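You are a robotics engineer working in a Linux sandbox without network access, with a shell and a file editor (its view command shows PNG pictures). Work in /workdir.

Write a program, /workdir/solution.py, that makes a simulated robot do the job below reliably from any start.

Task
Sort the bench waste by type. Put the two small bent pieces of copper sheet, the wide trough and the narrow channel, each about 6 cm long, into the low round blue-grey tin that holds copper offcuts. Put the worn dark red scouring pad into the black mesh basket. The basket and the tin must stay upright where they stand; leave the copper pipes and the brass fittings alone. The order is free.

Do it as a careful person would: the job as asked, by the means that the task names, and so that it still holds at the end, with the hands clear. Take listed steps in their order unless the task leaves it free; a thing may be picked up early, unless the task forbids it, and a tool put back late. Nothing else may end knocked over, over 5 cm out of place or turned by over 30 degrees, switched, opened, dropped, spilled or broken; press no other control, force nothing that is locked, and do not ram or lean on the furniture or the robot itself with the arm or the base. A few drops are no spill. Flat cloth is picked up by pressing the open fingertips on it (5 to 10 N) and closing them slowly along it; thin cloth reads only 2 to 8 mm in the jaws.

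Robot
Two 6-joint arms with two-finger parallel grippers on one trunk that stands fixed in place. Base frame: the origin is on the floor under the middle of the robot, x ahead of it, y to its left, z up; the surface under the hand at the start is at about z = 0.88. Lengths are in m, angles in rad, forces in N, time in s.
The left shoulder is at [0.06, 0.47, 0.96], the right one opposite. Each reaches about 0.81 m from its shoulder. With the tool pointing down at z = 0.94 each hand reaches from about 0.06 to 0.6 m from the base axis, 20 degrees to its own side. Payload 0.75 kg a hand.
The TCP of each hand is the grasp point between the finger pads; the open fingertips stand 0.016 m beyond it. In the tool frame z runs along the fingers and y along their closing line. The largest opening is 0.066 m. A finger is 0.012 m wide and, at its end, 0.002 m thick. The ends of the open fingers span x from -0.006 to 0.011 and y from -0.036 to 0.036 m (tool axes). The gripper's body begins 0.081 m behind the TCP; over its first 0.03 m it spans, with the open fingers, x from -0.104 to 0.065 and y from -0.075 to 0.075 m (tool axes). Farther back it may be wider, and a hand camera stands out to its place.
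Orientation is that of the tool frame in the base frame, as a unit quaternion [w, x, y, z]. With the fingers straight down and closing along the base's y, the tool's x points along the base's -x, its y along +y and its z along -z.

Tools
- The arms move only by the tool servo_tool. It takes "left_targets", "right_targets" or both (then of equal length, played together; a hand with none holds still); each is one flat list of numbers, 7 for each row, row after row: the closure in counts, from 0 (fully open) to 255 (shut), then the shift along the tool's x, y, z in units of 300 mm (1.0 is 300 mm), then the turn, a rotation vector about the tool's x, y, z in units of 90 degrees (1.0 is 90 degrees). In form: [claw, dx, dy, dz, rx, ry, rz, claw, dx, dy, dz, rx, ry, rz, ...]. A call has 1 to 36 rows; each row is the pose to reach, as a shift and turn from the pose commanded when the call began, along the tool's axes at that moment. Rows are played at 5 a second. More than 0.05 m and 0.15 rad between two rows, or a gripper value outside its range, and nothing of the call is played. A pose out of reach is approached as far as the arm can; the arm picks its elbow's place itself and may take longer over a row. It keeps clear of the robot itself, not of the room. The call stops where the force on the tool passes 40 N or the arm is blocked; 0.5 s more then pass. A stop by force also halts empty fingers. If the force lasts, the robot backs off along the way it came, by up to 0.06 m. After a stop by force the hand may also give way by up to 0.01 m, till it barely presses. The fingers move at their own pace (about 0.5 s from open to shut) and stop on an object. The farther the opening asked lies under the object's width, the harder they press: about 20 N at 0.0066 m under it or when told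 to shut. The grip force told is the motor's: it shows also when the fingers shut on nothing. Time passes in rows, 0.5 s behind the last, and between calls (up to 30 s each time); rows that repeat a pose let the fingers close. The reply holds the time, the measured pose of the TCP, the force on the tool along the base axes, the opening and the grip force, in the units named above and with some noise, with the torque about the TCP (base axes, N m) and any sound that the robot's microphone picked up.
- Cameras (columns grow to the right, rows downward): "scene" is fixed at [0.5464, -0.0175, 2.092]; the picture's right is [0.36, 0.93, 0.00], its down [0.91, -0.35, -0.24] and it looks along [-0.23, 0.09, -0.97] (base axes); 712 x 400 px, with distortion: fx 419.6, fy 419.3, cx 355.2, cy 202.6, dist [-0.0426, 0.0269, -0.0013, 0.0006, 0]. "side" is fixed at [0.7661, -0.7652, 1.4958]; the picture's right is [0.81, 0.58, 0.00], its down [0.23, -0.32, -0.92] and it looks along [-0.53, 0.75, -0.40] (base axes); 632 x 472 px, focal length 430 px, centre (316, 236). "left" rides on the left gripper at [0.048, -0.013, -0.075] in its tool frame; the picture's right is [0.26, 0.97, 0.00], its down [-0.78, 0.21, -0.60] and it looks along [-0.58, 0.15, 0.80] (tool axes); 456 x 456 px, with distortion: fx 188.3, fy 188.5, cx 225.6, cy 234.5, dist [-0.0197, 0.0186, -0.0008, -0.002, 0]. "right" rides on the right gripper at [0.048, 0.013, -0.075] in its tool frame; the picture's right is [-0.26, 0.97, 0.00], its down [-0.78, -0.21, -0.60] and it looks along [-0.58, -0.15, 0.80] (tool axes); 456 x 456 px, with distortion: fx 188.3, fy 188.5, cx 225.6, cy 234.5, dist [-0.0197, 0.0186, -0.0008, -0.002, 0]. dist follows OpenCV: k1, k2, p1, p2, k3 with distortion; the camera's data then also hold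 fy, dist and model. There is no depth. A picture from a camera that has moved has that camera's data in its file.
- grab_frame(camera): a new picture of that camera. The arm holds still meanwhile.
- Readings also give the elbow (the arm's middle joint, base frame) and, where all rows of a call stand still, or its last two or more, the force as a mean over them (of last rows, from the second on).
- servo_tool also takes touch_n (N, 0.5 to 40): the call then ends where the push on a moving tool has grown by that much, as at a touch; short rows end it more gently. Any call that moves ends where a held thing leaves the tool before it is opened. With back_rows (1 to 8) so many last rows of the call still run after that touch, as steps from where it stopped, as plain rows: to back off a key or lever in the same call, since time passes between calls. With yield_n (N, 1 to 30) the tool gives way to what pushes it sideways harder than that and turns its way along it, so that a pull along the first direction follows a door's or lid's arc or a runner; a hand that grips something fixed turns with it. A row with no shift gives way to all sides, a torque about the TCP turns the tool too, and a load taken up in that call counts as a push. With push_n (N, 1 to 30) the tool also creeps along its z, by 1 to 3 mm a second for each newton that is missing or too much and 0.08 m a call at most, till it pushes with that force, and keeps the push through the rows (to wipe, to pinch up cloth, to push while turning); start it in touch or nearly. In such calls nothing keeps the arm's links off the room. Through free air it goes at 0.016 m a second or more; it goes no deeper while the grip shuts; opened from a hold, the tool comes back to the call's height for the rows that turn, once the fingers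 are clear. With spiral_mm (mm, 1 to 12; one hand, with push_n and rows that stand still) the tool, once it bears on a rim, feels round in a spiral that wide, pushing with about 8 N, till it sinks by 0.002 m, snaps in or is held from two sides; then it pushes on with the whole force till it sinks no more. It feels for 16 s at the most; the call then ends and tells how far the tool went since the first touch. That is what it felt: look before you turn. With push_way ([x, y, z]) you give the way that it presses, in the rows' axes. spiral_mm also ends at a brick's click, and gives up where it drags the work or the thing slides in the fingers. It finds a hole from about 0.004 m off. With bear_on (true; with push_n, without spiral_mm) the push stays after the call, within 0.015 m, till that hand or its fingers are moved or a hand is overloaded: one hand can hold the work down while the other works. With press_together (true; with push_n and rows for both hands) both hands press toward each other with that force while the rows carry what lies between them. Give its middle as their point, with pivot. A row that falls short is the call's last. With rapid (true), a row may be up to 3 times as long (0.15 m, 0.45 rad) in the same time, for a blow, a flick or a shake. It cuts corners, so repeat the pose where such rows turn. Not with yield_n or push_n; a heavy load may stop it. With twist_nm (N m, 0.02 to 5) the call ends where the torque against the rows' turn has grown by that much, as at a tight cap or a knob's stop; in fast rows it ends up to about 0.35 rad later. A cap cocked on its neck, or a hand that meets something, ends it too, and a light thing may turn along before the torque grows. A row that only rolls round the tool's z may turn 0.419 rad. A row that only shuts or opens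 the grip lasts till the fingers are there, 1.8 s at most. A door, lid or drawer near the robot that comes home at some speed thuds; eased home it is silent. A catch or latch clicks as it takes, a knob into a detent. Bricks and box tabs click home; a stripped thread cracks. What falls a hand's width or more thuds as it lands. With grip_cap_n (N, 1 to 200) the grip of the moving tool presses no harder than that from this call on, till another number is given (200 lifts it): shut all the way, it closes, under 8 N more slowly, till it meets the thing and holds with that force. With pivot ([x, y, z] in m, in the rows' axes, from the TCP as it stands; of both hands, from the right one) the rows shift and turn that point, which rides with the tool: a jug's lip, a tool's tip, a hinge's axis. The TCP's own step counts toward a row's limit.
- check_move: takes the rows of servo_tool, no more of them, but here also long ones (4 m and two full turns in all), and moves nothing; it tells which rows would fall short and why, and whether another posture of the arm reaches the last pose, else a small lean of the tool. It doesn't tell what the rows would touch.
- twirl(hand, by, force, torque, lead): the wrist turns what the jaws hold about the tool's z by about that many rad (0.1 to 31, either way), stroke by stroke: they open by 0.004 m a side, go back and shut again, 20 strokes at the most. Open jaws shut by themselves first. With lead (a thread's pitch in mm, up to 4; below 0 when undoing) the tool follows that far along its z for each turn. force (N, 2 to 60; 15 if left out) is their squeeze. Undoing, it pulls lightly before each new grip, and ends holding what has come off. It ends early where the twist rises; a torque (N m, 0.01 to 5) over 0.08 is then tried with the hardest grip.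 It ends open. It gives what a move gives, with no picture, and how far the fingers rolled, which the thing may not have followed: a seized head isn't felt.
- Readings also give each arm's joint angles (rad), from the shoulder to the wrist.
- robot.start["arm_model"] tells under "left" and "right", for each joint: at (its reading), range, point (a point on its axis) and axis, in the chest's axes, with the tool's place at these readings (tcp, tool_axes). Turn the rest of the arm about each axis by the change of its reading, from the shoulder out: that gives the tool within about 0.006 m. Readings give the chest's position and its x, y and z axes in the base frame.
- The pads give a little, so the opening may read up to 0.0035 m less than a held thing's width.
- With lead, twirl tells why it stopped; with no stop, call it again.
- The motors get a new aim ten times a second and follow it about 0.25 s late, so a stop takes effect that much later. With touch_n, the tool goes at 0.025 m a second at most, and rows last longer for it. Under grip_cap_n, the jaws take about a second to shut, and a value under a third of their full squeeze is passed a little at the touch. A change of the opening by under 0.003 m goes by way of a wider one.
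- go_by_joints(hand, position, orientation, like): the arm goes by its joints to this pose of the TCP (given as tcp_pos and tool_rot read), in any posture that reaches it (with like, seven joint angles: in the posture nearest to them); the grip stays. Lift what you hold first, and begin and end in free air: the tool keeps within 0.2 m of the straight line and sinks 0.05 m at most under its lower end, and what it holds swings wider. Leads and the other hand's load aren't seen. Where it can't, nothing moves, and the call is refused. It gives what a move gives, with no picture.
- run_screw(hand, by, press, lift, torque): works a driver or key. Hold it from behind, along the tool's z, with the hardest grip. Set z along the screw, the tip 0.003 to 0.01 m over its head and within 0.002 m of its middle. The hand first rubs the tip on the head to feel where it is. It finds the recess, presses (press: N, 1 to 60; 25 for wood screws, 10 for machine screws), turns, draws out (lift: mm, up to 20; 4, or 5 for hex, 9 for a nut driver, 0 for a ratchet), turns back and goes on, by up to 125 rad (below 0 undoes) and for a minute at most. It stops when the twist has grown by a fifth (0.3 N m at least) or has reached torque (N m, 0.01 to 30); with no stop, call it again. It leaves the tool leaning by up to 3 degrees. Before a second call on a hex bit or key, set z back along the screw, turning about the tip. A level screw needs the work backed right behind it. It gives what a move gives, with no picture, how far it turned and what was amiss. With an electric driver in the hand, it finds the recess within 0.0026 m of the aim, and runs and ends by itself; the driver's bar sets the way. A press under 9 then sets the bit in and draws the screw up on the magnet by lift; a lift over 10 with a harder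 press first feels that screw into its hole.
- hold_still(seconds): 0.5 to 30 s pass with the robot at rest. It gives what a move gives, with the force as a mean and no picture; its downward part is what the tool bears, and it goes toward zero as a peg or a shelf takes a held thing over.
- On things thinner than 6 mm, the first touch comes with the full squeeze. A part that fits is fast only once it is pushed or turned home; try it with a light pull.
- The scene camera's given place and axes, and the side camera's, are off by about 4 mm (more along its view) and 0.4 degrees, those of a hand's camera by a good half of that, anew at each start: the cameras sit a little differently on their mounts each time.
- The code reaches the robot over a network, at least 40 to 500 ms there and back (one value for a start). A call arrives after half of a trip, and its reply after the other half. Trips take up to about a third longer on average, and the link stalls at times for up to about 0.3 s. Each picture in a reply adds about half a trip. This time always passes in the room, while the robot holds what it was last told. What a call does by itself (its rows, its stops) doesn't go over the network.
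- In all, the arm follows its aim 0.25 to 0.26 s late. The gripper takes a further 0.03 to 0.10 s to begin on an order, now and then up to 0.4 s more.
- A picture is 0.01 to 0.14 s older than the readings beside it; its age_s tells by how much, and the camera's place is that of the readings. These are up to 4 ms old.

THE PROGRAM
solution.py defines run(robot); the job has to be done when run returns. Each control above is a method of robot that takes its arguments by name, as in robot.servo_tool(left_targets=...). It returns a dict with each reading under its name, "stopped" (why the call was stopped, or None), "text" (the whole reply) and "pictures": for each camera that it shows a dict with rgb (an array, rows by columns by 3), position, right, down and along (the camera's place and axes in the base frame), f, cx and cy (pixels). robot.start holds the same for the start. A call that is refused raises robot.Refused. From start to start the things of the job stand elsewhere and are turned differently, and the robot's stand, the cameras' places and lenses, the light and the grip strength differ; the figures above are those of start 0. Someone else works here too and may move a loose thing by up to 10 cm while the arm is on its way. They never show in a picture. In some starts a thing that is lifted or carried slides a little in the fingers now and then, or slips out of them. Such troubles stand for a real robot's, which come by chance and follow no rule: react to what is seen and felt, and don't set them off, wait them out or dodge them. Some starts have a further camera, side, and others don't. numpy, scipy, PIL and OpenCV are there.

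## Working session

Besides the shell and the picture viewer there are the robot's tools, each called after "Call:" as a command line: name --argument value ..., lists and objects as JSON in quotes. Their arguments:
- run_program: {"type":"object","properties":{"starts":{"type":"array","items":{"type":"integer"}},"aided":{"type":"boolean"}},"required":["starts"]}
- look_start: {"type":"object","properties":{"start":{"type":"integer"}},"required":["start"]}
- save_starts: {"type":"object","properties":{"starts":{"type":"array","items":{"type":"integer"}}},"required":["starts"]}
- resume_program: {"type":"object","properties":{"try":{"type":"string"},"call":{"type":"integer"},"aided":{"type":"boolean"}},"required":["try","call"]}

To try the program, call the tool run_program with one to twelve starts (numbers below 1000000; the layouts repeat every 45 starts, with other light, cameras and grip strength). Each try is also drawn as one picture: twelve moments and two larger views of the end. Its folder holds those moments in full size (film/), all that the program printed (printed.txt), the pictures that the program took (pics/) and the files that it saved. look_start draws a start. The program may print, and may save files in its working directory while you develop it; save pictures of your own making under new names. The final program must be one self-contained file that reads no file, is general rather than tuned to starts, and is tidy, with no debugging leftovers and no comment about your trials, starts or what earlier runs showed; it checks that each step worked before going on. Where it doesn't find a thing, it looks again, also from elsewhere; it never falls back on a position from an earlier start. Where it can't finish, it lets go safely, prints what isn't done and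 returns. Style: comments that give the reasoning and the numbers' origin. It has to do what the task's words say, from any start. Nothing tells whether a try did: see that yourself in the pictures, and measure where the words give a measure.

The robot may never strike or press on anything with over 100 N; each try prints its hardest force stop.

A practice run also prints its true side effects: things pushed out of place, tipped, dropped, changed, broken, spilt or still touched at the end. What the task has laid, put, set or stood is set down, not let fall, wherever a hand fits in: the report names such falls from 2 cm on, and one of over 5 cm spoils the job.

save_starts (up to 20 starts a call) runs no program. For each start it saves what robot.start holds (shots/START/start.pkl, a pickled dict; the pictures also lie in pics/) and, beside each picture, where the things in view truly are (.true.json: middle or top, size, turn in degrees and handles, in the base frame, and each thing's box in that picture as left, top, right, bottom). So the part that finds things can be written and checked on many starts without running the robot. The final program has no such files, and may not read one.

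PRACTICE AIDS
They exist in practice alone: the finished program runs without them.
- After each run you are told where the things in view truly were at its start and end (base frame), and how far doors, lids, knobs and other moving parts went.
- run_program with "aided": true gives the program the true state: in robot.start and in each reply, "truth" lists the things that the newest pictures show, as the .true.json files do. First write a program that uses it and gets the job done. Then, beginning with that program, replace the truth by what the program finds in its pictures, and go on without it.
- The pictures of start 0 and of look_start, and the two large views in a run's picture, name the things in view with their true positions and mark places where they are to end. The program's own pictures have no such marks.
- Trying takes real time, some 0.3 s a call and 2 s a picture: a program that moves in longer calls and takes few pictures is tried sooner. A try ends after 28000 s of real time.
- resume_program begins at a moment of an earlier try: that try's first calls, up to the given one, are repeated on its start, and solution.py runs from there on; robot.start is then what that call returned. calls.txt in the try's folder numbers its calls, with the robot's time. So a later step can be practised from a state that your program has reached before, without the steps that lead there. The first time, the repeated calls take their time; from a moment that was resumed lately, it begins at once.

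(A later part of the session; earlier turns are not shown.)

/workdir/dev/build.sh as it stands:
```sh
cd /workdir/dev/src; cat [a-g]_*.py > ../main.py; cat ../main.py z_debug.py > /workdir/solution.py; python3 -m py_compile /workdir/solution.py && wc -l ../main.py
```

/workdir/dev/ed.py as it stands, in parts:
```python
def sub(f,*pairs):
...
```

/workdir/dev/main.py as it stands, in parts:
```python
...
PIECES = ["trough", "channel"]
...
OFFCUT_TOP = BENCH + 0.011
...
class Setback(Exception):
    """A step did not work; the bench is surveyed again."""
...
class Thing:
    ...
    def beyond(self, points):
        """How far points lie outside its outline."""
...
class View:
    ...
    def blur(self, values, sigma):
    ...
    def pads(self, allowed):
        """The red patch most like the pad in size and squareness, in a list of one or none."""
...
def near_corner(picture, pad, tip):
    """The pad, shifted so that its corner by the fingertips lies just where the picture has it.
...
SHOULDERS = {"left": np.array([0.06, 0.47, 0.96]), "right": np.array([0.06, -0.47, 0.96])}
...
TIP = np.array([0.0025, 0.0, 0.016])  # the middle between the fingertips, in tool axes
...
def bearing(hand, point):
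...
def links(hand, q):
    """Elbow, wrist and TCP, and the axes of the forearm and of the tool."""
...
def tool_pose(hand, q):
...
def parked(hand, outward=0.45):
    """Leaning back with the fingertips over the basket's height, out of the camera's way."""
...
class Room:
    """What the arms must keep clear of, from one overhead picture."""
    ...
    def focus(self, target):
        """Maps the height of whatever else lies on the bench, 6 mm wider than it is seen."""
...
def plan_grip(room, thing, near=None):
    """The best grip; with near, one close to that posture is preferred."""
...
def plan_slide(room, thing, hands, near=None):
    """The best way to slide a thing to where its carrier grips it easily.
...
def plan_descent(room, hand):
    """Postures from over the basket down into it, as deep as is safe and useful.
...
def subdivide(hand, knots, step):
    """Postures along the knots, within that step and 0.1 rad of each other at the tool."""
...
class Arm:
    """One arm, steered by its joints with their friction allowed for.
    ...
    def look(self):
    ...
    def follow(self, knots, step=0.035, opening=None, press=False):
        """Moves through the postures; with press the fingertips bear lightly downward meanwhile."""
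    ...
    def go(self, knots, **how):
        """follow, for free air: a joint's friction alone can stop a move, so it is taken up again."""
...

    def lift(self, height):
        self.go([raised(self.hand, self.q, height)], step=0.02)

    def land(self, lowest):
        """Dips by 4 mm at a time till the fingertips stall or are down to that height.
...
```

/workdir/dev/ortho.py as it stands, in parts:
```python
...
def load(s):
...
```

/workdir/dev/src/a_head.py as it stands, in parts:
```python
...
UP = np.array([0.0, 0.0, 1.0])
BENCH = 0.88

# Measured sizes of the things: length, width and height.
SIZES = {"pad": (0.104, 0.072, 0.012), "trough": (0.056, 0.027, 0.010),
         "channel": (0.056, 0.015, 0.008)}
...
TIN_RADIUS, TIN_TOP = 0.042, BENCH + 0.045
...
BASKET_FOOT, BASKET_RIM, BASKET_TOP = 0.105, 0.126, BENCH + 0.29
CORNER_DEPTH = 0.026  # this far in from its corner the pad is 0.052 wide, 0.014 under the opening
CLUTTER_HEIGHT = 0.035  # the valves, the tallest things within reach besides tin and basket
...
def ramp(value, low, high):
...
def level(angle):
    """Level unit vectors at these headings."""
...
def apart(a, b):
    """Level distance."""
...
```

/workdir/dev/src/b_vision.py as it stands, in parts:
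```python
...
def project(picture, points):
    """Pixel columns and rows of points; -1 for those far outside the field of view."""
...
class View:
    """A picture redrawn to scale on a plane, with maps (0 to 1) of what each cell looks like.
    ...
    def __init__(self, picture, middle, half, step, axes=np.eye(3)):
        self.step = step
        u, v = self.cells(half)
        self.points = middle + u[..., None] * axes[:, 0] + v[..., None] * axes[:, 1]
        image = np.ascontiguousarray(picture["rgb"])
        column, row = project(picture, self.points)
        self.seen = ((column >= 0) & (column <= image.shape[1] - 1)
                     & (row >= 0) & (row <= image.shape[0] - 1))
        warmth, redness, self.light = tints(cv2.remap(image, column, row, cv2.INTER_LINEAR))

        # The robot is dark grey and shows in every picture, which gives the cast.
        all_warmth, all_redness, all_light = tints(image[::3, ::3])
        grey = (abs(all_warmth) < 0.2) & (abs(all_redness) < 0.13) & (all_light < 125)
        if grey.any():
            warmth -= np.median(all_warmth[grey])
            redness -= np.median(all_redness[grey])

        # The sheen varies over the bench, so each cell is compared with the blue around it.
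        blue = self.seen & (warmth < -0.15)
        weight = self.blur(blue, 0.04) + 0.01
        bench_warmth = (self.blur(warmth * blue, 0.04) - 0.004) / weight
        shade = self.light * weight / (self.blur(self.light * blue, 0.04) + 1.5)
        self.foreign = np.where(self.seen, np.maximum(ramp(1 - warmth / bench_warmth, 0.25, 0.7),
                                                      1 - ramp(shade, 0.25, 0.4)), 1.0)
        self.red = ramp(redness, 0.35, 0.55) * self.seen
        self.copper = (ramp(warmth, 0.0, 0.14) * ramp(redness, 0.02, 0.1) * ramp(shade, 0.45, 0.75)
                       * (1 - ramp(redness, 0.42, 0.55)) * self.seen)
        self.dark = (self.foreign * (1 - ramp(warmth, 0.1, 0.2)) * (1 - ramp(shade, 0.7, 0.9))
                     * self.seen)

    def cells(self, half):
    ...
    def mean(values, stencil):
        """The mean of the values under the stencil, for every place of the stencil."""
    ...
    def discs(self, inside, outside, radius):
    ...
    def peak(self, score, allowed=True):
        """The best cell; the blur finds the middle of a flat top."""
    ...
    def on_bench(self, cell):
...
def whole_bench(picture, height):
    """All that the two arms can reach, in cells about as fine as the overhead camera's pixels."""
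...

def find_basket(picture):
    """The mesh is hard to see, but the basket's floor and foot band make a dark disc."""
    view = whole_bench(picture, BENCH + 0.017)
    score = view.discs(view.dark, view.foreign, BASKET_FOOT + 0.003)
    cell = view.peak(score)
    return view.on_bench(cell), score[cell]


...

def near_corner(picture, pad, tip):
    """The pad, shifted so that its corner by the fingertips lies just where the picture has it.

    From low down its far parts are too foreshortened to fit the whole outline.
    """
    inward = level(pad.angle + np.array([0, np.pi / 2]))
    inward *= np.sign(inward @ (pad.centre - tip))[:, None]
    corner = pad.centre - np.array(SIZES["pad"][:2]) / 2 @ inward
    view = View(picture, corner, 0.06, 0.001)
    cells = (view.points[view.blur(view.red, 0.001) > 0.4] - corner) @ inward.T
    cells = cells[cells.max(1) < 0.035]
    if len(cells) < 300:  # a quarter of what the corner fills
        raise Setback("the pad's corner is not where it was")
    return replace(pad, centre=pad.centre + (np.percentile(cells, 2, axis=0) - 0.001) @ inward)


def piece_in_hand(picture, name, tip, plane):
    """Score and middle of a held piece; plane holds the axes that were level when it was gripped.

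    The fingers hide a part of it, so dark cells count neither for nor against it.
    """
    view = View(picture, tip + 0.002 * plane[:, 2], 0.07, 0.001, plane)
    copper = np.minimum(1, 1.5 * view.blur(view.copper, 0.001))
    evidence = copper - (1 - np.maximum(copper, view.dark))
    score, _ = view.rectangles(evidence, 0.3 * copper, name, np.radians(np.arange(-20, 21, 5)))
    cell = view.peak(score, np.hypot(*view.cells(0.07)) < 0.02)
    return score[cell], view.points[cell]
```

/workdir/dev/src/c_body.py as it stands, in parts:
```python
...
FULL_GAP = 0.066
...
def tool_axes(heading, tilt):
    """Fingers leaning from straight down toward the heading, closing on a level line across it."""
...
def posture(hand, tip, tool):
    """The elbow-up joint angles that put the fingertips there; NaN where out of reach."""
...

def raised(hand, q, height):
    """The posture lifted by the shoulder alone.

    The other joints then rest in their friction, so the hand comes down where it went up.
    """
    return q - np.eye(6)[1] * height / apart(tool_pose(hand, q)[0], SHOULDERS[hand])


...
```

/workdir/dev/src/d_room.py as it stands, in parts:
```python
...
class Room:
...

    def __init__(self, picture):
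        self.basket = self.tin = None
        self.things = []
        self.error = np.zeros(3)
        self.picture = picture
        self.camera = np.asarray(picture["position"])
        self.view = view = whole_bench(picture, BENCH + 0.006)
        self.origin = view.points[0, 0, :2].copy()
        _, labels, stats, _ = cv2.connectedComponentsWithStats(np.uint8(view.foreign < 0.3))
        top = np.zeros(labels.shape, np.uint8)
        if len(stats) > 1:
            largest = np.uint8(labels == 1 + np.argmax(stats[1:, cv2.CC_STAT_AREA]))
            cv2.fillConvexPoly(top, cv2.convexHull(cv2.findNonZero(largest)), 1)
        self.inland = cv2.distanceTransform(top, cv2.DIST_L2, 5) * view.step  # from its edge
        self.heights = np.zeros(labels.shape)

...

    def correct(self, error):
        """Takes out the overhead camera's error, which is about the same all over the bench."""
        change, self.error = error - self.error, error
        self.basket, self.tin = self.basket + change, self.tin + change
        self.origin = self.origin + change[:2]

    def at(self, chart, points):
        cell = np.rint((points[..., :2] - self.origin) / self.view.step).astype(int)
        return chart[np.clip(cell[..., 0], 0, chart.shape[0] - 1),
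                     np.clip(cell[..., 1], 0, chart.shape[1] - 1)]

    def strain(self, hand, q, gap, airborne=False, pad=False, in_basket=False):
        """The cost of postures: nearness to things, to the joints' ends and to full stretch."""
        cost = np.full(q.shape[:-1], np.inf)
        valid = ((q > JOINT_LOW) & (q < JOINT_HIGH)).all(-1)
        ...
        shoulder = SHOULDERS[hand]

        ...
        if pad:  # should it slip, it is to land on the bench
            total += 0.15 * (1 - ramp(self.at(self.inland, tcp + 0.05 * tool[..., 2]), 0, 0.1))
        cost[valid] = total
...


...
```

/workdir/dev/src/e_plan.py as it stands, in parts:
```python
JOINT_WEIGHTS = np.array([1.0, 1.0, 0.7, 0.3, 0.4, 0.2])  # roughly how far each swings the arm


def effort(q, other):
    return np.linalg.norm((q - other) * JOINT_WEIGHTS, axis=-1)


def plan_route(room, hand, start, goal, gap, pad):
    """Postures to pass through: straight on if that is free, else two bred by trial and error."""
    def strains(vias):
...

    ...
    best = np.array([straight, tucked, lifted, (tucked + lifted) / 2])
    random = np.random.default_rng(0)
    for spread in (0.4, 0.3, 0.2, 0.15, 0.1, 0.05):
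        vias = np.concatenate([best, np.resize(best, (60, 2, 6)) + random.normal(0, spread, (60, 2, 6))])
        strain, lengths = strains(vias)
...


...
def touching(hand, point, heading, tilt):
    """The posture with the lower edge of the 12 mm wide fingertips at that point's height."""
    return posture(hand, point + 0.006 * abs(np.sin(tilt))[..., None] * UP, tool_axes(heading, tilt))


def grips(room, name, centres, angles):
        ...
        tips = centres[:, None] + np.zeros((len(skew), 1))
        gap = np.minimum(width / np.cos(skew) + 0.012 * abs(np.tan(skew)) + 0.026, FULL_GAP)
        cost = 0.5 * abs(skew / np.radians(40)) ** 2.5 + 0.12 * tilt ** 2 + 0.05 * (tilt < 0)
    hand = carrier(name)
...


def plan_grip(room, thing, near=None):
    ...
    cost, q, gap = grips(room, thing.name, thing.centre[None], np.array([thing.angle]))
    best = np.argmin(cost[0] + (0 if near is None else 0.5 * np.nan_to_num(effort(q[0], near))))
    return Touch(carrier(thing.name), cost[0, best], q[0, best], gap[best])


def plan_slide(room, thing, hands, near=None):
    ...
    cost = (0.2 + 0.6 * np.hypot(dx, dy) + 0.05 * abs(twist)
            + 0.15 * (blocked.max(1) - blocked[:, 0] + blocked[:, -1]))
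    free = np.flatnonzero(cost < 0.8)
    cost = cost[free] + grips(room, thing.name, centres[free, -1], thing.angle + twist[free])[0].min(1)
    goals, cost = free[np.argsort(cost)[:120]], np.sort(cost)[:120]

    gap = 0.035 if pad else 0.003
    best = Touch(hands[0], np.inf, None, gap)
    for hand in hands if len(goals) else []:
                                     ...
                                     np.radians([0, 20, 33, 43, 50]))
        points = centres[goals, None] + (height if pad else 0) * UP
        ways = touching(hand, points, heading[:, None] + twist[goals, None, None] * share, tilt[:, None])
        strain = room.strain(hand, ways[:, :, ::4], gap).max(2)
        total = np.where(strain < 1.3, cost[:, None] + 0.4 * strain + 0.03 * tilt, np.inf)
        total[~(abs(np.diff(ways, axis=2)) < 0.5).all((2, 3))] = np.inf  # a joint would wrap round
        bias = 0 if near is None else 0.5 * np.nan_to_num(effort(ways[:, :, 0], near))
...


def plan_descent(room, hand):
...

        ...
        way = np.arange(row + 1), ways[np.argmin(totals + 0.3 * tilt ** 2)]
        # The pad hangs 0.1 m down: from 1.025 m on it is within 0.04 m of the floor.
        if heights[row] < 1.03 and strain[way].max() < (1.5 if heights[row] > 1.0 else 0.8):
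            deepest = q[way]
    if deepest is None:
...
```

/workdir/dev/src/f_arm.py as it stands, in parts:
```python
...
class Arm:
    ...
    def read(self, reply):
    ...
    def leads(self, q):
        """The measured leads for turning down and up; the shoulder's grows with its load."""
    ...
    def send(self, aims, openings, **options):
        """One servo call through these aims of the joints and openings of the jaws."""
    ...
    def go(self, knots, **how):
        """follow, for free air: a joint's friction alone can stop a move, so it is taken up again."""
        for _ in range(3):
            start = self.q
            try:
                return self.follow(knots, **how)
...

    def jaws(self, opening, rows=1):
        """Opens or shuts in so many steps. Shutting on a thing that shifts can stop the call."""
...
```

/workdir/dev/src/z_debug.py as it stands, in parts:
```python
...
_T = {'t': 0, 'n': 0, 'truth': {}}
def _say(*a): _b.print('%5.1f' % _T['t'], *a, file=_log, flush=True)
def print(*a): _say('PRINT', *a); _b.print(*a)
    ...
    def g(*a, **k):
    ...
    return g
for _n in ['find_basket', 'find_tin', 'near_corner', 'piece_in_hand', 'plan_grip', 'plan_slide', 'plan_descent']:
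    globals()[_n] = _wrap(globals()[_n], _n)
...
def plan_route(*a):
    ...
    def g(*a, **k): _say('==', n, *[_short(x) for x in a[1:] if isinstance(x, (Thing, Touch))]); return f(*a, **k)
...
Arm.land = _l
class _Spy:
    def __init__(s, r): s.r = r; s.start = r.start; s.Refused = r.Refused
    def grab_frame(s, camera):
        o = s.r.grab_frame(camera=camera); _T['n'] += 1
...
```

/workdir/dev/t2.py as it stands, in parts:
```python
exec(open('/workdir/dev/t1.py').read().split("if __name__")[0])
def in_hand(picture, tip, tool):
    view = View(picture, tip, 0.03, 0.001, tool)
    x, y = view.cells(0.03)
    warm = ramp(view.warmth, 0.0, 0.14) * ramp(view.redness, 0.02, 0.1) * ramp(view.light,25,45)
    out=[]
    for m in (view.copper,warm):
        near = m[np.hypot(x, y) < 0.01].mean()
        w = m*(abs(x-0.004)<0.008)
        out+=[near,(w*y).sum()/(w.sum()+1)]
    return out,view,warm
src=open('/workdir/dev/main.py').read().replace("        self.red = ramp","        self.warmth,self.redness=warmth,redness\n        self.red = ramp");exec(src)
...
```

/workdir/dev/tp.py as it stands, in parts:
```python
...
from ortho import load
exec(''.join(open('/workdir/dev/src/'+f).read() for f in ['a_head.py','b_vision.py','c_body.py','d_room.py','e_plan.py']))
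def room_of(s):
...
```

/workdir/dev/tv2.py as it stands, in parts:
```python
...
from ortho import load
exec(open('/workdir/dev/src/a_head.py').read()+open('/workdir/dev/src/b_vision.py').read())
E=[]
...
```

```bash
cd /workdir/dev; cp -r src /tmp/src_v1; cat > /tmp/e1.py <<'E'
from ed import sub
sub('b_vision.py',
'''        self.copper = (ramp(warmth, 0.0, 0.14) * ramp(redness, 0.02, 0.1) * ramp(shade, 0.45, 0.75)
                       * (1 - ramp(redness, 0.42, 0.55)) * self.seen)
''',
'''        self.warm = (ramp(warmth, 0.0, 0.14) * ramp(redness, 0.02, 0.1) * ramp(self.light, 25, 45)
                     * self.seen)
        self.copper = self.warm * ramp(shade, 0.45, 0.75) * (1 - ramp(redness, 0.42, 0.55))
''',
('def find_basket','def near_corner'),
'''def find_basket(picture, last=None):
    """The mesh is hard to see, but the basket's floor and foot band make a dark disc.

    Given its last place, the basket is taken to be there still unless another fits clearly better.
    """
    view = (whole_bench(picture, BENCH + 0.017) if last is None
            else View(picture, last + 0.017 * UP, 0.24, 0.003))
    score = view.discs(view.dark, view.foreign, BASKET_FOOT + 0.003)
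    if last is None:
        cell = view.peak(score)
    else:
        cell = view.peak(score, apart(view.points, last) < 0.125)
        if score[cell] < max(score[apart(view.points, last) < 0.012].max() + 0.08, 0.25):
            return last, score[cell]
    return view.on_bench(cell), score[cell]


def find_tin(picture):
    """From afar the tin is a grey disc with some copper in it."""
    view = whole_bench(picture, TIN_TOP)
    offcuts = view.mean(view.copper, np.hypot(*view.cells(TIN_RADIUS)) < 0.8 * TIN_RADIUS)
    score = view.discs(view.foreign * (1 - view.red) * view.seen, view.foreign, TIN_RADIUS)
    score -= 0.3 * (1 - ramp(offcuts, 0.0, 0.05))
    cell = view.peak(score)
    return view.on_bench(cell), score[cell]


def tin_below(picture, tin, tip):
    """From the hand over it, the tin is a grey disc with a dark inner wall on the blue bench.

    The fingers fill the picture below their tips; that part and all copper are left out.
    """
    view = View(picture, tin + (TIN_TOP - BENCH) * UP, 0.16, 0.0015)
    clear = ((project(picture, view.points)[1] < project(picture, tip)[1])
             * view.seen * (1 - view.copper))
    depth = np.hypot(*view.cells(TIN_RADIUS + 0.01)) - TIN_RADIUS

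    def share(values, stencil):
        return view.mean(values * clear, stencil) / np.maximum(view.mean(clear, stencil), 0.4)

    score = (share(view.dark, abs(depth + 0.006) < 0.003) + share(view.foreign, depth < 0)
             + share(2 - view.dark - view.foreign, abs(depth - 0.006) < 0.004)) / 2 - 1
    cell = view.peak(score)
    return view.on_bench(cell), score[cell]


''',
('def piece_in_hand','\n# ---') if False else open('src/b_vision.py').read()[open('src/b_vision.py').read().index('def piece_in_hand'):],
'''def in_hand(picture, tip, tool):
    """Whether copper or red shows at the fingertips, and how far to their side its middle is."""
    view = View(picture, tip, 0.03, 0.001, tool)
    x, y = view.cells(0.03)
    across = view.warm * (abs(x - 0.004) < 0.008)
    # A held thing fills a tenth or more of this disc, most of which the fingers hide.
    return view.warm[np.hypot(x, y) < 0.011].mean() > 0.04, (across * y).sum() / (across.sum() + 1)


''')

sub('d_room.py',
'''        self.error = np.zeros(3)
''','',
'''        self.origin = view.points[0, 0, :2].copy()
''','',
('    def correct','    def at'),'',
'self.origin) / self.view.step','self.view.points[0, 0, :2]) / self.view.step',
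'''total += 0.15 * (1 - ramp(self.at(self.inland, tcp + 0.05 * tool[..., 2]), 0, 0.1))''',
'''total += 0.3 * (1 - ramp(self.at(self.inland, tcp + 0.04 * tool[..., 2]), 0, 0.1))''',
'''    def __init__(self, picture):
        self.basket = self.tin = None
''','''    def __init__(self, picture, tried):
        self.tried = tried  # postures in which a hand has come down before
        self.basket = self.tin = None
''',
'''    def strain(self''','''    def staleness(self, q):
        """A thing that is still where a hand came down calls for another way of coming down."""
        return sum(0.15 * np.exp(-(np.nan_to_num(effort(q, old)) / 0.12) ** 2) for old in self.tried)

    def strain(self''',
)

sub('e_plan.py',
'''JOINT_WEIGHTS = np.array([1.0, 1.0, 0.7, 0.3, 0.4, 0.2])  # roughly how far each swings the arm


def effort(q, other):
    return np.linalg.norm((q - other) * JOINT_WEIGHTS, axis=-1)


''','',
'''    random = np.random.default_rng(0)
''','',
'random.normal','RANDOM.normal',
'''    """The posture with the lower edge of the 12 mm wide fingertips at that point's height."""
    return posture(hand, point + 0.006 * abs(np.sin(tilt))[..., None] * UP, tool_axes(heading, tilt))
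''','''    """The posture in which the fingers meet that point.

    Leaning, the 12 mm wide fingertips meet things with their lower edge, short of their middle.
    """
    lean = np.sin(tilt)[..., None]
    return posture(hand, point + 0.006 * abs(lean) * UP + 0.01 * lean * level(heading),
                   tool_axes(heading, tilt))
''',
'''        gap = np.minimum(width / np.cos(skew) + 0.012 * abs(np.tan(skew)) + 0.026, FULL_GAP)
''','''        # The two pieces can be taken for each other, so the jaws open for the wider one.
        gap = np.minimum(SIZES["trough"][1] / np.cos(skew) + 0.012 * abs(np.tan(skew)) + 0.024,
                         FULL_GAP)
''',
'''    best = np.argmin(cost[0] + (0''','''    cost += room.staleness(q)
    best = np.argmin(cost[0] + (0''',
'''            + 0.15 * (blocked.max(1) - blocked[:, 0] + blocked[:, -1]))
    free = np.flatnonzero(cost < 0.8)
''','''            + 0.15 * (blocked.max(1) - blocked[:, 0] + blocked[:, -1])
            + 0.15 * (1 - ramp(room.at(room.inland, centres[:, -1]), 0.03, 0.12)))
    free = np.flatnonzero((cost < 0.8) & (np.hypot(dx, dy) > 0.01))
''',
'''    gap = 0.035 if pad else 0.003
''','''    # Pressed near its leading edge a piece would roll away, so the fingers go 6 mm farther back.
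    back = -moves[goals] / np.hypot(dx, dy)[goals, None]
    points = (centres[goals] + (height * UP if pad else 0.006 * back[:, None]))[:, None]
    gap = 0.035 if pad else 0.003
''',
'''        points = centres[goals, None] + (height if pad else 0) * UP
''','',
'''        total[~(abs''','''        total += room.staleness(ways[:, :, 0])
        total[~(abs''',
'''        # The pad hangs 0.1 m down: from 1.025 m on it is within 0.04 m of the floor.
        if heights[row] < 1.03 and strain[way].max() < (1.5 if heights[row] > 1.0 else 0.8):
''','''        # The pad hangs 0.1 m down. Tight places are accepted only to get it well under the rim.
        if heights[row] < BASKET_TOP and strain[way].max() < (1.2 if heights[row] > 1.06 else 0.6):
''')
sub('a_head.py','CORNER_DEPTH = 0.026  # this far in from its corner the pad is 0.052 wide, 0.014 under the opening',
'CORNER_DEPTH = 0.019  # the fingertips reach 7 mm farther in, where the pad is 0.052 wide',
'BENCH = 0.88\n','BENCH = 0.88\nRANDOM = np.random.default_rng(0)\n')
sub('c_body.py','''def raised(''','''def effort(q, other):
    """The distance between postures, each joint weighted by how far it swings the arm."""
    return np.linalg.norm((q - other) * [1.0, 1.0, 0.7, 0.3, 0.4, 0.2], axis=-1)


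def raised(''')
sub('f_arm.py',
'''        for _ in range(3):
            start = self.q
            try:''','''        for _ in range(3):
            try:''',
'''    def jaws(self''','''    def ease_up(self, height):
        """Rises by a few millimetres, feeling for the aim at which the shoulder breaks free."""
        goal, aim = self.tip[2] + height, self.aim.copy()
        aim[1] = self.q[1] + self.leads(self.q)[0][1]
        for shortfall in np.arange(0.008, -0.016, -0.002):
            self.send([raised(self.hand, aim, -shortfall)], [self.opening])
            if self.tip[2] > goal:
                return

    def jaws(self''')
E
python3 /tmp/e1.py; sed -n '/def leads/,/^$/p' src/f_arm.py; cat ed.py
```

```text
    def leads(self, q):
        """The measured leads for turning down and up; the shoulder's grows with its load."""
        load = np.array([apart(point, SHOULDERS[self.hand]) for point in links(self.hand, q)[:3]])
        return (-np.array([0.003, 0.002 + load @ [0.049, 0.048, 0.02], 0.013, 0.004, 0.011, 0.005]),
                np.array([0.003, 0.002, 0.010, 0.004, 0.004, 0.005]))

def sub(f,*pairs):
    f='/workdir/dev/src/'+f;s=open(f).read()
    for a,b in zip(pairs[::2],pairs[1::2]):
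        if isinstance(a,tuple):
            i=s.index(a[0]);j=s.index(a[1],i) if a[1] else len(s);s=s[:i]+b+s[j:]
        else:
            assert s.count(a)==1,(s.count(a),a);s=s.replace(a,b)
    open(f,'w').write(s)Traceback (most recent call last):
  File "/tmp/e1.py", line 1, in <module>
    from ed import sub
ModuleNotFoundError: No module named 'ed'
```

```bash
cd /workdir/dev; PYTHONPATH=. python3 /tmp/e1.py; cat > src/g_job.py <<'E'
# --------------------------------------------------------------------------------- the job

SURE, LIKELY = 0.62, 0.35  # from overhead the things score 0.7 to 0.9, pipes and tools under 0.55
HOVER, LOW_HOVER = 0.085, 0.035
ROUNDS = 18  # three things, each with a slide and a grip, three times over


class Job:
    def __init__(self, robot):
        self.robot = robot
        self.arms = {hand: Arm(robot, hand) for hand in SHOULDERS}
        self.room = None
        self.pieces_in_tin = 0
        self.pad_in_basket = False
        self.other_copper = 0.0  # overhead map of pipes and the like, once the pieces are known
        self.ruled_out = []      # places where a closer look found nothing of the job
        self.tried = []

    def picture(self, camera):
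        return self.robot.grab_frame(camera=camera)["pictures"][camera]

    def watch_basket(self):
        """The basket is the one thing the arms could knock over, and someone may move it."""
        moved = False
        for _ in range(5):
            basket, _ = find_basket(self.picture("scene"), self.room.basket)
            if apart(basket, self.room.basket) < 0.012:
                break
            self.room.basket, moved = basket, True
            self.robot.hold_still(seconds=1.0)  # it may still be on its way
        if moved:
            raise Setback("the basket has been moved")

    def travel(self, arm, goal, opening=None, pad=False):
        """Goes by a clear route, with a look at the basket before each stretch that passes it."""
        gap = max(arm.gap, opening or 0)
        route = plan_route(self.room, arm.hand, arm.q, goal, gap, pad)
        path = np.array(subdivide(arm.hand, [arm.q, *route], 0.025 if pad else 0.035))
        near = np.min([apart(point, self.room.basket) for point in links(arm.hand, path)[:3]], 0) < 0.3
        for part in np.array_split(np.arange(len(path)), 1 + len(path) // (14 if near.any() else 99)):
            if near[part].any() and len(path) > 4:
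                self.watch_basket()
            arm.go(list(path[part]), step=0.04, opening=opening)

    def park(self, arm):
        if effort(arm.q, parked(arm.hand)) > 0.1:
            arm.lift_to(BENCH + 0.07)
            self.travel(arm, parked(arm.hand), opening=0.03)

    def pictures(self):
        """The overhead picture, then others for as long as something is missing."""
        yield self.picture("scene")
        if "side" in self.robot.start["pictures"]:
            yield self.picture("side")
        for hand, arm in self.arms.items():
            for outward in (-0.4, -0.9):  # parked, the hands are above everything
                arm.go([parked(hand, outward)])
                picture = arm.look()
                arm.go([parked(hand)])
                yield picture

    def survey(self):
        """Finds basket and tin, and the things that still lie on the bench."""
        room = None
        for picture in self.pictures():
            room = room or Room(picture, self.tried)
            if room.basket is None:
                basket, score = find_basket(picture)
                room.basket = basket if score > 0.3 else None
            if room.tin is None:
                tin, score = find_tin(picture)
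                room.tin = tin if score > 0.55 else None
            if room.basket is not None and room.tin is not None and self.spot(room, picture):
                break
        if room.basket is None or room.tin is None:
            raise Setback("the basket or the tin cannot be found")
        self.room = room

    def spot(self, room, picture):
        """Adds the things in this picture to the room; tells whether all are accounted for."""
        overhead = picture is room.picture
        view = whole_bench(picture, BENCH + 0.006)
        in_basket = apart(view.points, room.basket) < BASKET_FOOT
        self.pad_in_basket |= (view.red * in_basket).sum() * view.step ** 2 > 0.0015
        allowed = (view.seen & ~in_basket & (apart(view.points, room.tin) > TIN_RADIUS + 0.005)
                   & (room.at(room.inland, view.points) > 0)
                   & np.any([apart(view.points, shoulder) < 0.8 for shoulder in SHOULDERS.values()], 0))
        for place in self.ruled_out:
            allowed &= apart(view.points, place) > 0.03
        if overhead:  # so a piece that has slipped shows even among the pipes
            view.copper *= 1 - self.other_copper
            view.foreign *= 1 - self.other_copper
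        pieces = view.pieces(allowed, view.foreign)
        if overhead and not np.any(self.other_copper) and pieces[1].score > SURE:
            aside = np.all([piece.beyond(view.points) > 0.01 for piece in pieces], 0)
            self.other_copper = np.float32(view.blur(view.copper, 0.002) > 0.12) * aside

        complete = True
        for names, found, missing in ((["pad"], view.pads(allowed), 1 - self.pad_in_basket),
                                      (PIECES, pieces, 2 - self.pieces_in_tin)):
            known = [thing for thing in room.things if thing.name in names]
            for thing in found:
                new = overhead or all(apart(thing.centre, other.centre) > 0.06 for other in known)
                needed = (LIKELY if overhead and len(known) < missing else SURE)
                if new and len(known) < len(names) and thing.score > needed:
                    known.append(thing)
                    room.things.append(thing)
            complete &= len(known) >= missing
        return complete

    def sight(self, picture, thing):
        """The thing as the hand's camera has it, which is what counts for the fingers."""
        view = View(picture, thing.centre + SIZES[thing.name][2] / 2 * UP, 0.16, 0.0015)
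        allowed = ((apart(view.points, thing.centre) < 0.12) & view.seen
                   & (apart(view.points, self.room.tin) > TIN_RADIUS))
        found = view.pads(allowed) if thing.name == "pad" else view.pieces(allowed, view.copper)
        for match in sorted(found, key=lambda match: apart(match.centre, thing.centre)):
            # From close by the pieces score over 0.7 and a coil of pipe up to 0.6.
            expected = thing.score > SURE and apart(match.centre, thing.centre) < 0.03
            if match.score > (0.45 if expected or thing.name == "pad" else 0.66):
                return replace(match, score=max(match.score, thing.score))
        if thing.score < SURE:
            self.ruled_out.append(thing.centre)
        raise Setback(f"no {thing.name} where it was seen")

    def come_down(self, thing, touch, replan):
        """Closes in on a thing by sight, planning anew at each look, and lands the fingertips."""
        arm, height = self.arms[touch.hand], HOVER
        by_corner = thing.name == "pad" and touch.way is None
        for _ in range(6):
            self.travel(arm, raised(arm.hand, touch.q, height), opening=max(touch.gap, 0.045))
            picture = arm.look()
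            seen = thing if by_corner and height < HOVER else self.sight(picture, thing)
            if by_corner:
                seen = near_corner(picture, seen, arm.tip)
            error = apart(seen.centre, thing.centre)
            thing, earlier, touch = seen, touch, replan(seen, touch.q)
            if touch.cost > 1.6:
                raise Setback(f"the {thing.name} lies out of reach")
            settled = effort(touch.q, earlier.q) < 0.2 and error < 0.028
            if settled and (height < HOVER or (thing.name == "pad" and touch.way is not None)):
                break
            height = LOW_HOVER if settled else HOVER
        else:
            raise Setback(f"the {thing.name} cannot be made out")
        # The bench is known to 5 mm and the arm arrives within 7 mm; the rest is felt.
        tcp, tool = tool_pose(arm.hand, touch.q)
        arm.go([raised(arm.hand, touch.q, 0.028), raised(arm.hand, touch.q, 0.013)],
               step=0.012, opening=touch.gap)
        self.tried.append(touch.q)
        arm.land((tcp + tool @ TIP)[2] - 0.012)
        return arm, thing, touch

    def slide(self, thing, touch):
        arm, thing, touch = self.come_down(
            thing, touch, lambda seen, near: plan_slide(self.room, seen, [touch.hand], near))
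        arm.follow(list(touch.way[1:] + arm.q - touch.q), step=0.006, press=True)

    def grip(self, arm, name):
        """Shuts the jaws on a thing that lies between the fingertips.

        Held by its two edges, the trough rolls out of the jaws. Lifted a little, one finger
        passes over its flat side and the upturned side is pinched, which holds. Upside down it
        has no such side, so every third try does without.
        """
        arm.jaws(0.0, rows=6 if name == "pad" else 4)
        for _ in range(2):
            if name in PIECES and arm.gap > 0.02 and len(self.tried) % 3 != 99:
                arm.jaws(arm.gap + 0.008)
                arm.ease_up(0.002)
                arm.jaws(0.0, rows=4)

    def holds(self, arm):
        """The pad's corner and the trough's side can read under 1 mm; then the camera tells."""
        return arm.gap > 0.004 or in_hand(arm.look(), arm.tip, arm.tool)[0]

    def carry(self, thing, touch):
        arm, thing, touch = self.come_down(
            thing, touch, lambda seen, near: plan_grip(self.room, seen, near))
        pad = thing.name == "pad"
        self.grip(arm, thing.name)
        for _ in range(4):
            try:
                arm.lift_to(BENCH + (0.11 if pad else 0.075))
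                if not self.holds(arm):
                    break
                if pad:
                    return self.put_in_basket(arm)
                return self.put_in_tin(arm, np.arccos(-tool_pose(arm.hand, touch.q)[1][2, 2]))
            except Setback as setback:
                print(f"Carrying the {thing.name}: {setback}.")
        else:  # it cannot be delivered, so it is laid back
            self.travel(arm, raised(arm.hand, touch.q, HOVER), pad=pad)
            arm.go([raised(arm.hand, touch.q, 0.008)], step=0.015)
            arm.jaws(touch.gap, rows=2)
        raise Setback(f"the {thing.name} is not in the hand")

    def over_tin(self, arm):
        """Brings the hand upright over the tin; gives the hand's picture and the tool's axes."""
        room, hand = self.room, arm.hand
        for _ in range(4):
            tools = tool_axes(bearing(hand, room.tin) + np.radians(np.arange(-150, 151, 30)), 0.0)
            # 0.015 m past the middle, the fingers hide less of the rim from the camera.
            q = posture(hand, room.tin + (TIN_TOP - BENCH + 0.045) * UP - 0.015 * tools[..., 0], tools)
            cost = room.strain(hand, q, 0.02) + 0.1 * np.nan_to_num(effort(q, arm.q))
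            if cost.min() > 1.5:
                raise Setback("the tin is out of reach")
            self.travel(arm, q[np.argmin(cost)])
            picture = arm.look()
            tin, score = tin_below(picture, room.tin, arm.tip)
            confirmed = score > 0.6 and apart(tin, room.tin) < 0.025  # the tin scores over 0.75
            if score <= 0.6:
                tin, score = find_tin(self.picture("scene"))
            if score > 0.55:
                room.tin = tin
            if confirmed:
                return picture, tools[np.argmin(cost)]
        raise Setback("the tin cannot be made out")

    def put_in_tin(self, arm, tilt):
        """Upright the fingers fit into the tin; a piece gripped with a tilt now slopes that much."""
        picture, tool = self.over_tin(arm)
        held, aside = in_hand(picture, arm.tip, arm.tool)
        pinched = arm.gap < 0.004
        # Pinched by its side, the trough reaches 0.01 m under the fingertips, and to one side.
        hang = SIZES["trough"][0] / 2 * np.sin(tilt) + (0.01 if pinched else 0.002)
        goal = self.room.tin - pinched * np.clip(0.9 * aside, -0.012, 0.012) * tool[:, 1]
        goal[2] = OFFCUT_TOP + 0.003 + hang
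        # From 0.015 m above that it feels its way, since the other piece may lie there.
        heights = np.append(np.arange(arm.tip[2] - goal[2] - 0.005, 0.02, -0.012), 0.015)
        try:
            arm.go(list(posture(arm.hand, goal + heights[:, None] * UP, tool)), step=0.012)
            arm.land(goal[2])
        except Stopped:
            if arm.tip[2] > TIN_TOP + hang:
                raise
        arm.jaws(arm.gap + 0.012, rows=2)
        self.pieces_in_tin += held or not pinched
        arm.go(list(posture(arm.hand, arm.tip + np.array([[0.02], [0.04], [0.07]]) * UP, arm.tool)),
               step=0.015)

    def put_in_basket(self, arm):
        descent = plan_descent(self.room, arm.hand)
        self.travel(arm, descent[0], pad=True)
        self.watch_basket()
        try:
            arm.go(list(descent[1:]), step=0.02)
            arm.jaws(0.025, rows=2)
        finally:
            arm.go(list(descent[np.argmin(effort(descent, arm.q))::-1]), step=0.03)

    def advance(self):
        """Moves the first thing that can be moved; tells whether there was one."""
        for thing in self.room.things:
            self.room.focus(thing)
            grip = plan_grip(self.room, thing)
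            if grip.cost > 0.3:
                slide = plan_slide(self.room, thing, list(SHOULDERS))
                if slide.cost < min(grip.cost, 1.3):
                    self.slide(thing, slide)
                    return True
            if grip.cost < 1.3:
                self.carry(thing, grip)
                return True
        return False

    def work(self):
        # The open fingers may start astride the basket's rim, so they first go straight up.
        for arm in self.arms.values():
            arm.go([posture(arm.hand, arm.tip + 0.045 * UP, arm.tool), parked(arm.hand)])
        for rounds_left in range(ROUNDS, -1, -1):
            try:
                for arm in self.arms.values():
                    self.park(arm)
                self.survey()
                if not rounds_left or not self.advance():
                    return
            except Setback as setback:
                print(f"Looking again: {setback}.")

    def report(self):
        left = [thing.name for thing in self.room.things] if self.room else []
        pieces = max(2 - self.pieces_in_tin, sum(name in PIECES for name in left))
        undone = ["the scouring pad is not in the basket"] * (not self.pad_in_basket)
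        undone += [f"{pieces} of the copper pieces not in the tin"] * (pieces > 0)
        print("Not done: " + "; ".join(undone) + "." if undone else "All sorted.")


def run(robot):
    job = Job(robot)
    try:
        job.work()
    except Setback as setback:
        print(f"Giving up: {setback}.")
    job.report()
E
python3 - <<'E'
from ed import sub
sub('f_arm.py','''    def lift(self, height):
        self.go([raised(self.hand, self.q, height)], step=0.02)
''','''    def lift_to(self, height):
        if self.tip[2] < height - 0.015:
            self.go([raised(self.hand, self.q, height - self.tip[2])], step=0.02)
''')
sub('z_debug.py',"'piece_in_hand'","'in_hand', 'tin_below'",
"    def grab_frame(s, camera):","""    def hold_still(s, **k):
        o = s.r.hold_still(**k); _T['t'] = o['time_s']; _T['n'] += 1; return o
    def grab_frame(s, camera):""",
"class _Spy:","""_eu = Arm.ease_up
def _e(s, h):
    _T['quiet'] = True; _T['zs'] = [round(s.tip[2] * 1000, 1)]
    try: _eu(s, h)
    finally: _T['quiet'] = False; _say(s.hand[0], 'ease', *_T['zs'])
Arm.ease_up = _e
class _Spy:""")
E
sed -i 's/if name in PIECES and arm.gap > 0.02 and len(self.tried) % 3 != 99:/if name in PIECES and arm.gap > 0.02:/' src/g_job.py
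sh build.sh; python3 -m pyflakes main.py 2>/dev/null; sed -n '/^def plan_slide/,/^def plan_descent/p' main.py
```

```text
1089 ../main.py
def plan_slide(room, thing, hands, near=None):
    """The best way to slide a thing to where its carrier grips it easily.

    Two fingertips on the pad also turn it; a piece under the shut tips keeps its angle.
    """
    length, width, height = SIZES[thing.name]
    pad = thing.name == "pad"
    steps = np.arange(-0.3, 0.301, 0.025)
    dx, dy, twist = combinations(steps, steps, np.radians([-40, -20, 0, 20, 40] if pad else [0]))
    moves = np.stack([dx, dy, 0 * dx], -1)
    share = np.linspace(0, 1, 13)
    centres = thing.centre + moves[:, None] * share[:, None]
    a, b = combinations(np.linspace(-0.5, 0.5, 5) * length, np.linspace(-0.5, 0.5, 3) * width)
    outline = centres[:, :, None] + np.stack([a, b, 0 * a], -1) @ turn(
        2, -thing.angle - twist[:, None] * share)
    blocked = ((room.at(room.heights, outline) > 0) | (room.at(room.inland, outline) == 0)
               | (apart(outline, room.tin) < TIN_RADIUS + 0.012)
               | (apart(outline, room.basket) < BASKET_FOOT + 0.015)).sum(2)
    cost = (0.2 + 0.6 * np.hypot(dx, dy) + 0.05 * abs(twist)
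            + 0.15 * (blocked.max(1) - blocked[:, 0] + blocked[:, -1])
            + 0.15 * (1 - ramp(room.at(room.inland, centres[:, -1]), 0.03, 0.12)))
    free = np.flatnonzero((cost < 0.8) & (np.hypot(dx, dy) > 0.01))
    cost = cost[free] + grips(room, thing.name, centres[free, -1], thing.angle + twist[free])[0].min(1)
    goals, cost = free[np.argsort(cost)[:120]], np.sort(cost)[:120]

    # Pressed near its leading edge a piece would roll away, so the fingers go 6 mm farther back.
    back = -moves[goals] / np.hypot(dx, dy)[goals, None]
    points = (centres[goals] + (height * UP if pad else 0.006 * back[:, None]))[:, None]
    gap = 0.035 if pad else 0.003
    best = Touch(hands[0], np.inf, None, gap)
    for hand in hands if len(goals) else []:
        heading, tilt = combinations(bearing(hand, thing.centre) + np.radians(np.arange(-75, 76, 25)),
                                     np.radians([0, 20, 33, 43, 50]))
        ways = touching(hand, points, heading[:, None] + twist[goals, None, None] * share, tilt[:, None])
        strain = room.strain(hand, ways[:, :, ::4], gap).max(2)
        total = np.where(strain < 1.3, cost[:, None] + 0.4 * strain + 0.03 * tilt, np.inf)
        total += room.staleness(ways[:, :, 0])
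        total[~(abs(np.diff(ways, axis=2)) < 0.5).all((2, 3))] = np.inf  # a joint would wrap round
        bias = 0 if near is None else 0.5 * np.nan_to_num(effort(ways[:, :, 0], near))
        choice = np.unravel_index(np.argmin(total + bias), total.shape)
        if total[choice] < best.cost:
            best = Touch(hand, total[choice], ways[choice][0], gap, ways[choice])
    return best


def plan_descent(room, hand):
```

```bash
cd /workdir/dev; python3 - <<'E'
from ed import sub
sub('g_job.py','''        self.tried = []
''','''        self.tried = []          # postures in which a hand has come down
        self.misses = 0          # grips since a thing was last delivered
''','''        for _ in range(2):
            if name in PIECES and arm.gap > 0.02:''','''        self.misses += 1
        for _ in range(2):
            if name in PIECES and arm.gap > 0.02 and self.misses % 3:''',
'''                if pad:
                    return self.put_in_basket(arm)
                return self.put_in_tin(arm, np.arccos(-tool_pose(arm.hand, touch.q)[1][2, 2]))
''','''                if pad:
                    self.put_in_basket(arm)
                else:
                    self.put_in_tin(arm, np.arccos(-tool_pose(arm.hand, touch.q)[1][2, 2]))
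                self.misses = 0
                return
''')
E
sh build.sh
cat > /tmp/smoke.py <<'E'
exec(open('/workdir/dev/dv.py').read())
import pickle,time
for s in (2,9,13):
    st=pickle.load(open(f'/workdir/shots/{s}/start.pkl','rb'))
    class R: start=st
    j=Job(R);j.picture=lambda c:st['pictures'][c];j.survey();print(j.room.things,np.sum(j.other_copper));j.survey()
    for t in j.room.things:
        j.room.focus(t);t0=time.time();g=plan_grip(j.room,t);sl=plan_slide(j.room,t,list(SHOULDERS));print(t.name,t.score,g.cost,sl.cost,time.time()-t0)
    print(len(plan_descent(j.room,'left')),find_basket(st['pictures']['scene'],j.room.basket+[0.05,0.05,0]),j.room.basket)
E
python3 /tmp/smoke.py
```

```text
1094 ../main.py
[Thing(name='pad', centre=array([ 0.2975, -0.035 ,  0.88  ]), angle=np.float32(2.332943), score=np.float64(0.8149690265127961)), Thing(name='trough', centre=array([0.5125, 0.0425, 0.88  ]), angle=np.float64(2.9670597283903604), score=np.float32(0.8287196)), Thing(name='channel', centre=array([ 0.515, -0.04 ,  0.88 ]), angle=np.float64(2.2689280275926285), score=np.float32(0.79450846))] 5643.0
pad 0.8149690265127961 0.0 0.2150000000000002 2.7942004203796387
trough 0.8287195 0.5748378152916501 0.345258979706247 0.6488189697265625
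channel 0.79450846 0.42450987509951377 0.28091836990153296 1.9011552333831787
19 (array([0.429, 0.239, 0.88 ]), np.float32(0.8967322)) [0.43 0.24 0.88]
[Thing(name='pad', centre=array([ 0.445, -0.025,  0.88 ]), angle=np.float32(1.5707964), score=np.float64(0.8274948392307941)), Thing(name='channel', centre=array([ 0.5425, -0.145 ,  0.88  ]), angle=np.float64(2.9670597283903604), score=np.float32(0.8360671)), Thing(name='trough', centre=array([ 0.5375, -0.0275,  0.88  ]), angle=np.float64(2.2689280275926285), score=np.float32(0.8121466))] 5676.0
pad 0.8274948392307941 0.8045775124832955 0.24292526803190911 1.9453046321868896
channel 0.8360672 0.01831341077494822 0.23691850968133707 1.9276511669158936
trough 0.81214666 0.6898463281691052 0.4731383589906518 0.5042312145233154
20 (array([0.4065, 0.2565, 0.88  ]), np.float32(0.76175004)) [0.4075 0.2575 0.88  ]
[Thing(name='pad', centre=array([ 0.4875, -0.0875,  0.88  ]), angle=np.float32(1.4056478), score=np.float64(0.8381853579482876)), Thing(name='trough', centre=array([ 0.6125, -0.005 ,  0.88  ]), angle=np.float64(1.5707963267948966), score=np.float32(0.9133928)), Thing(name='channel', centre=array([ 0.5775, -0.0875,  0.88  ]), angle=np.float64(2.792526803190927), score=np.float32(0.83843637))] 1629.0
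pad 0.8381853579482876 1.1665380233510954 0.24913847146750548 1.492142915725708
trough 0.91339284 0.8340715813032903 0.5025524338173949 0.2881627082824707
channel 0.8384364 0.15130849950167163 0.298153099836111 0.21864962577819824
18 (array([0.457 , 0.2015, 0.88  ]), np.float32(0.7852201)) [0.455  0.2025 0.88  ]
```

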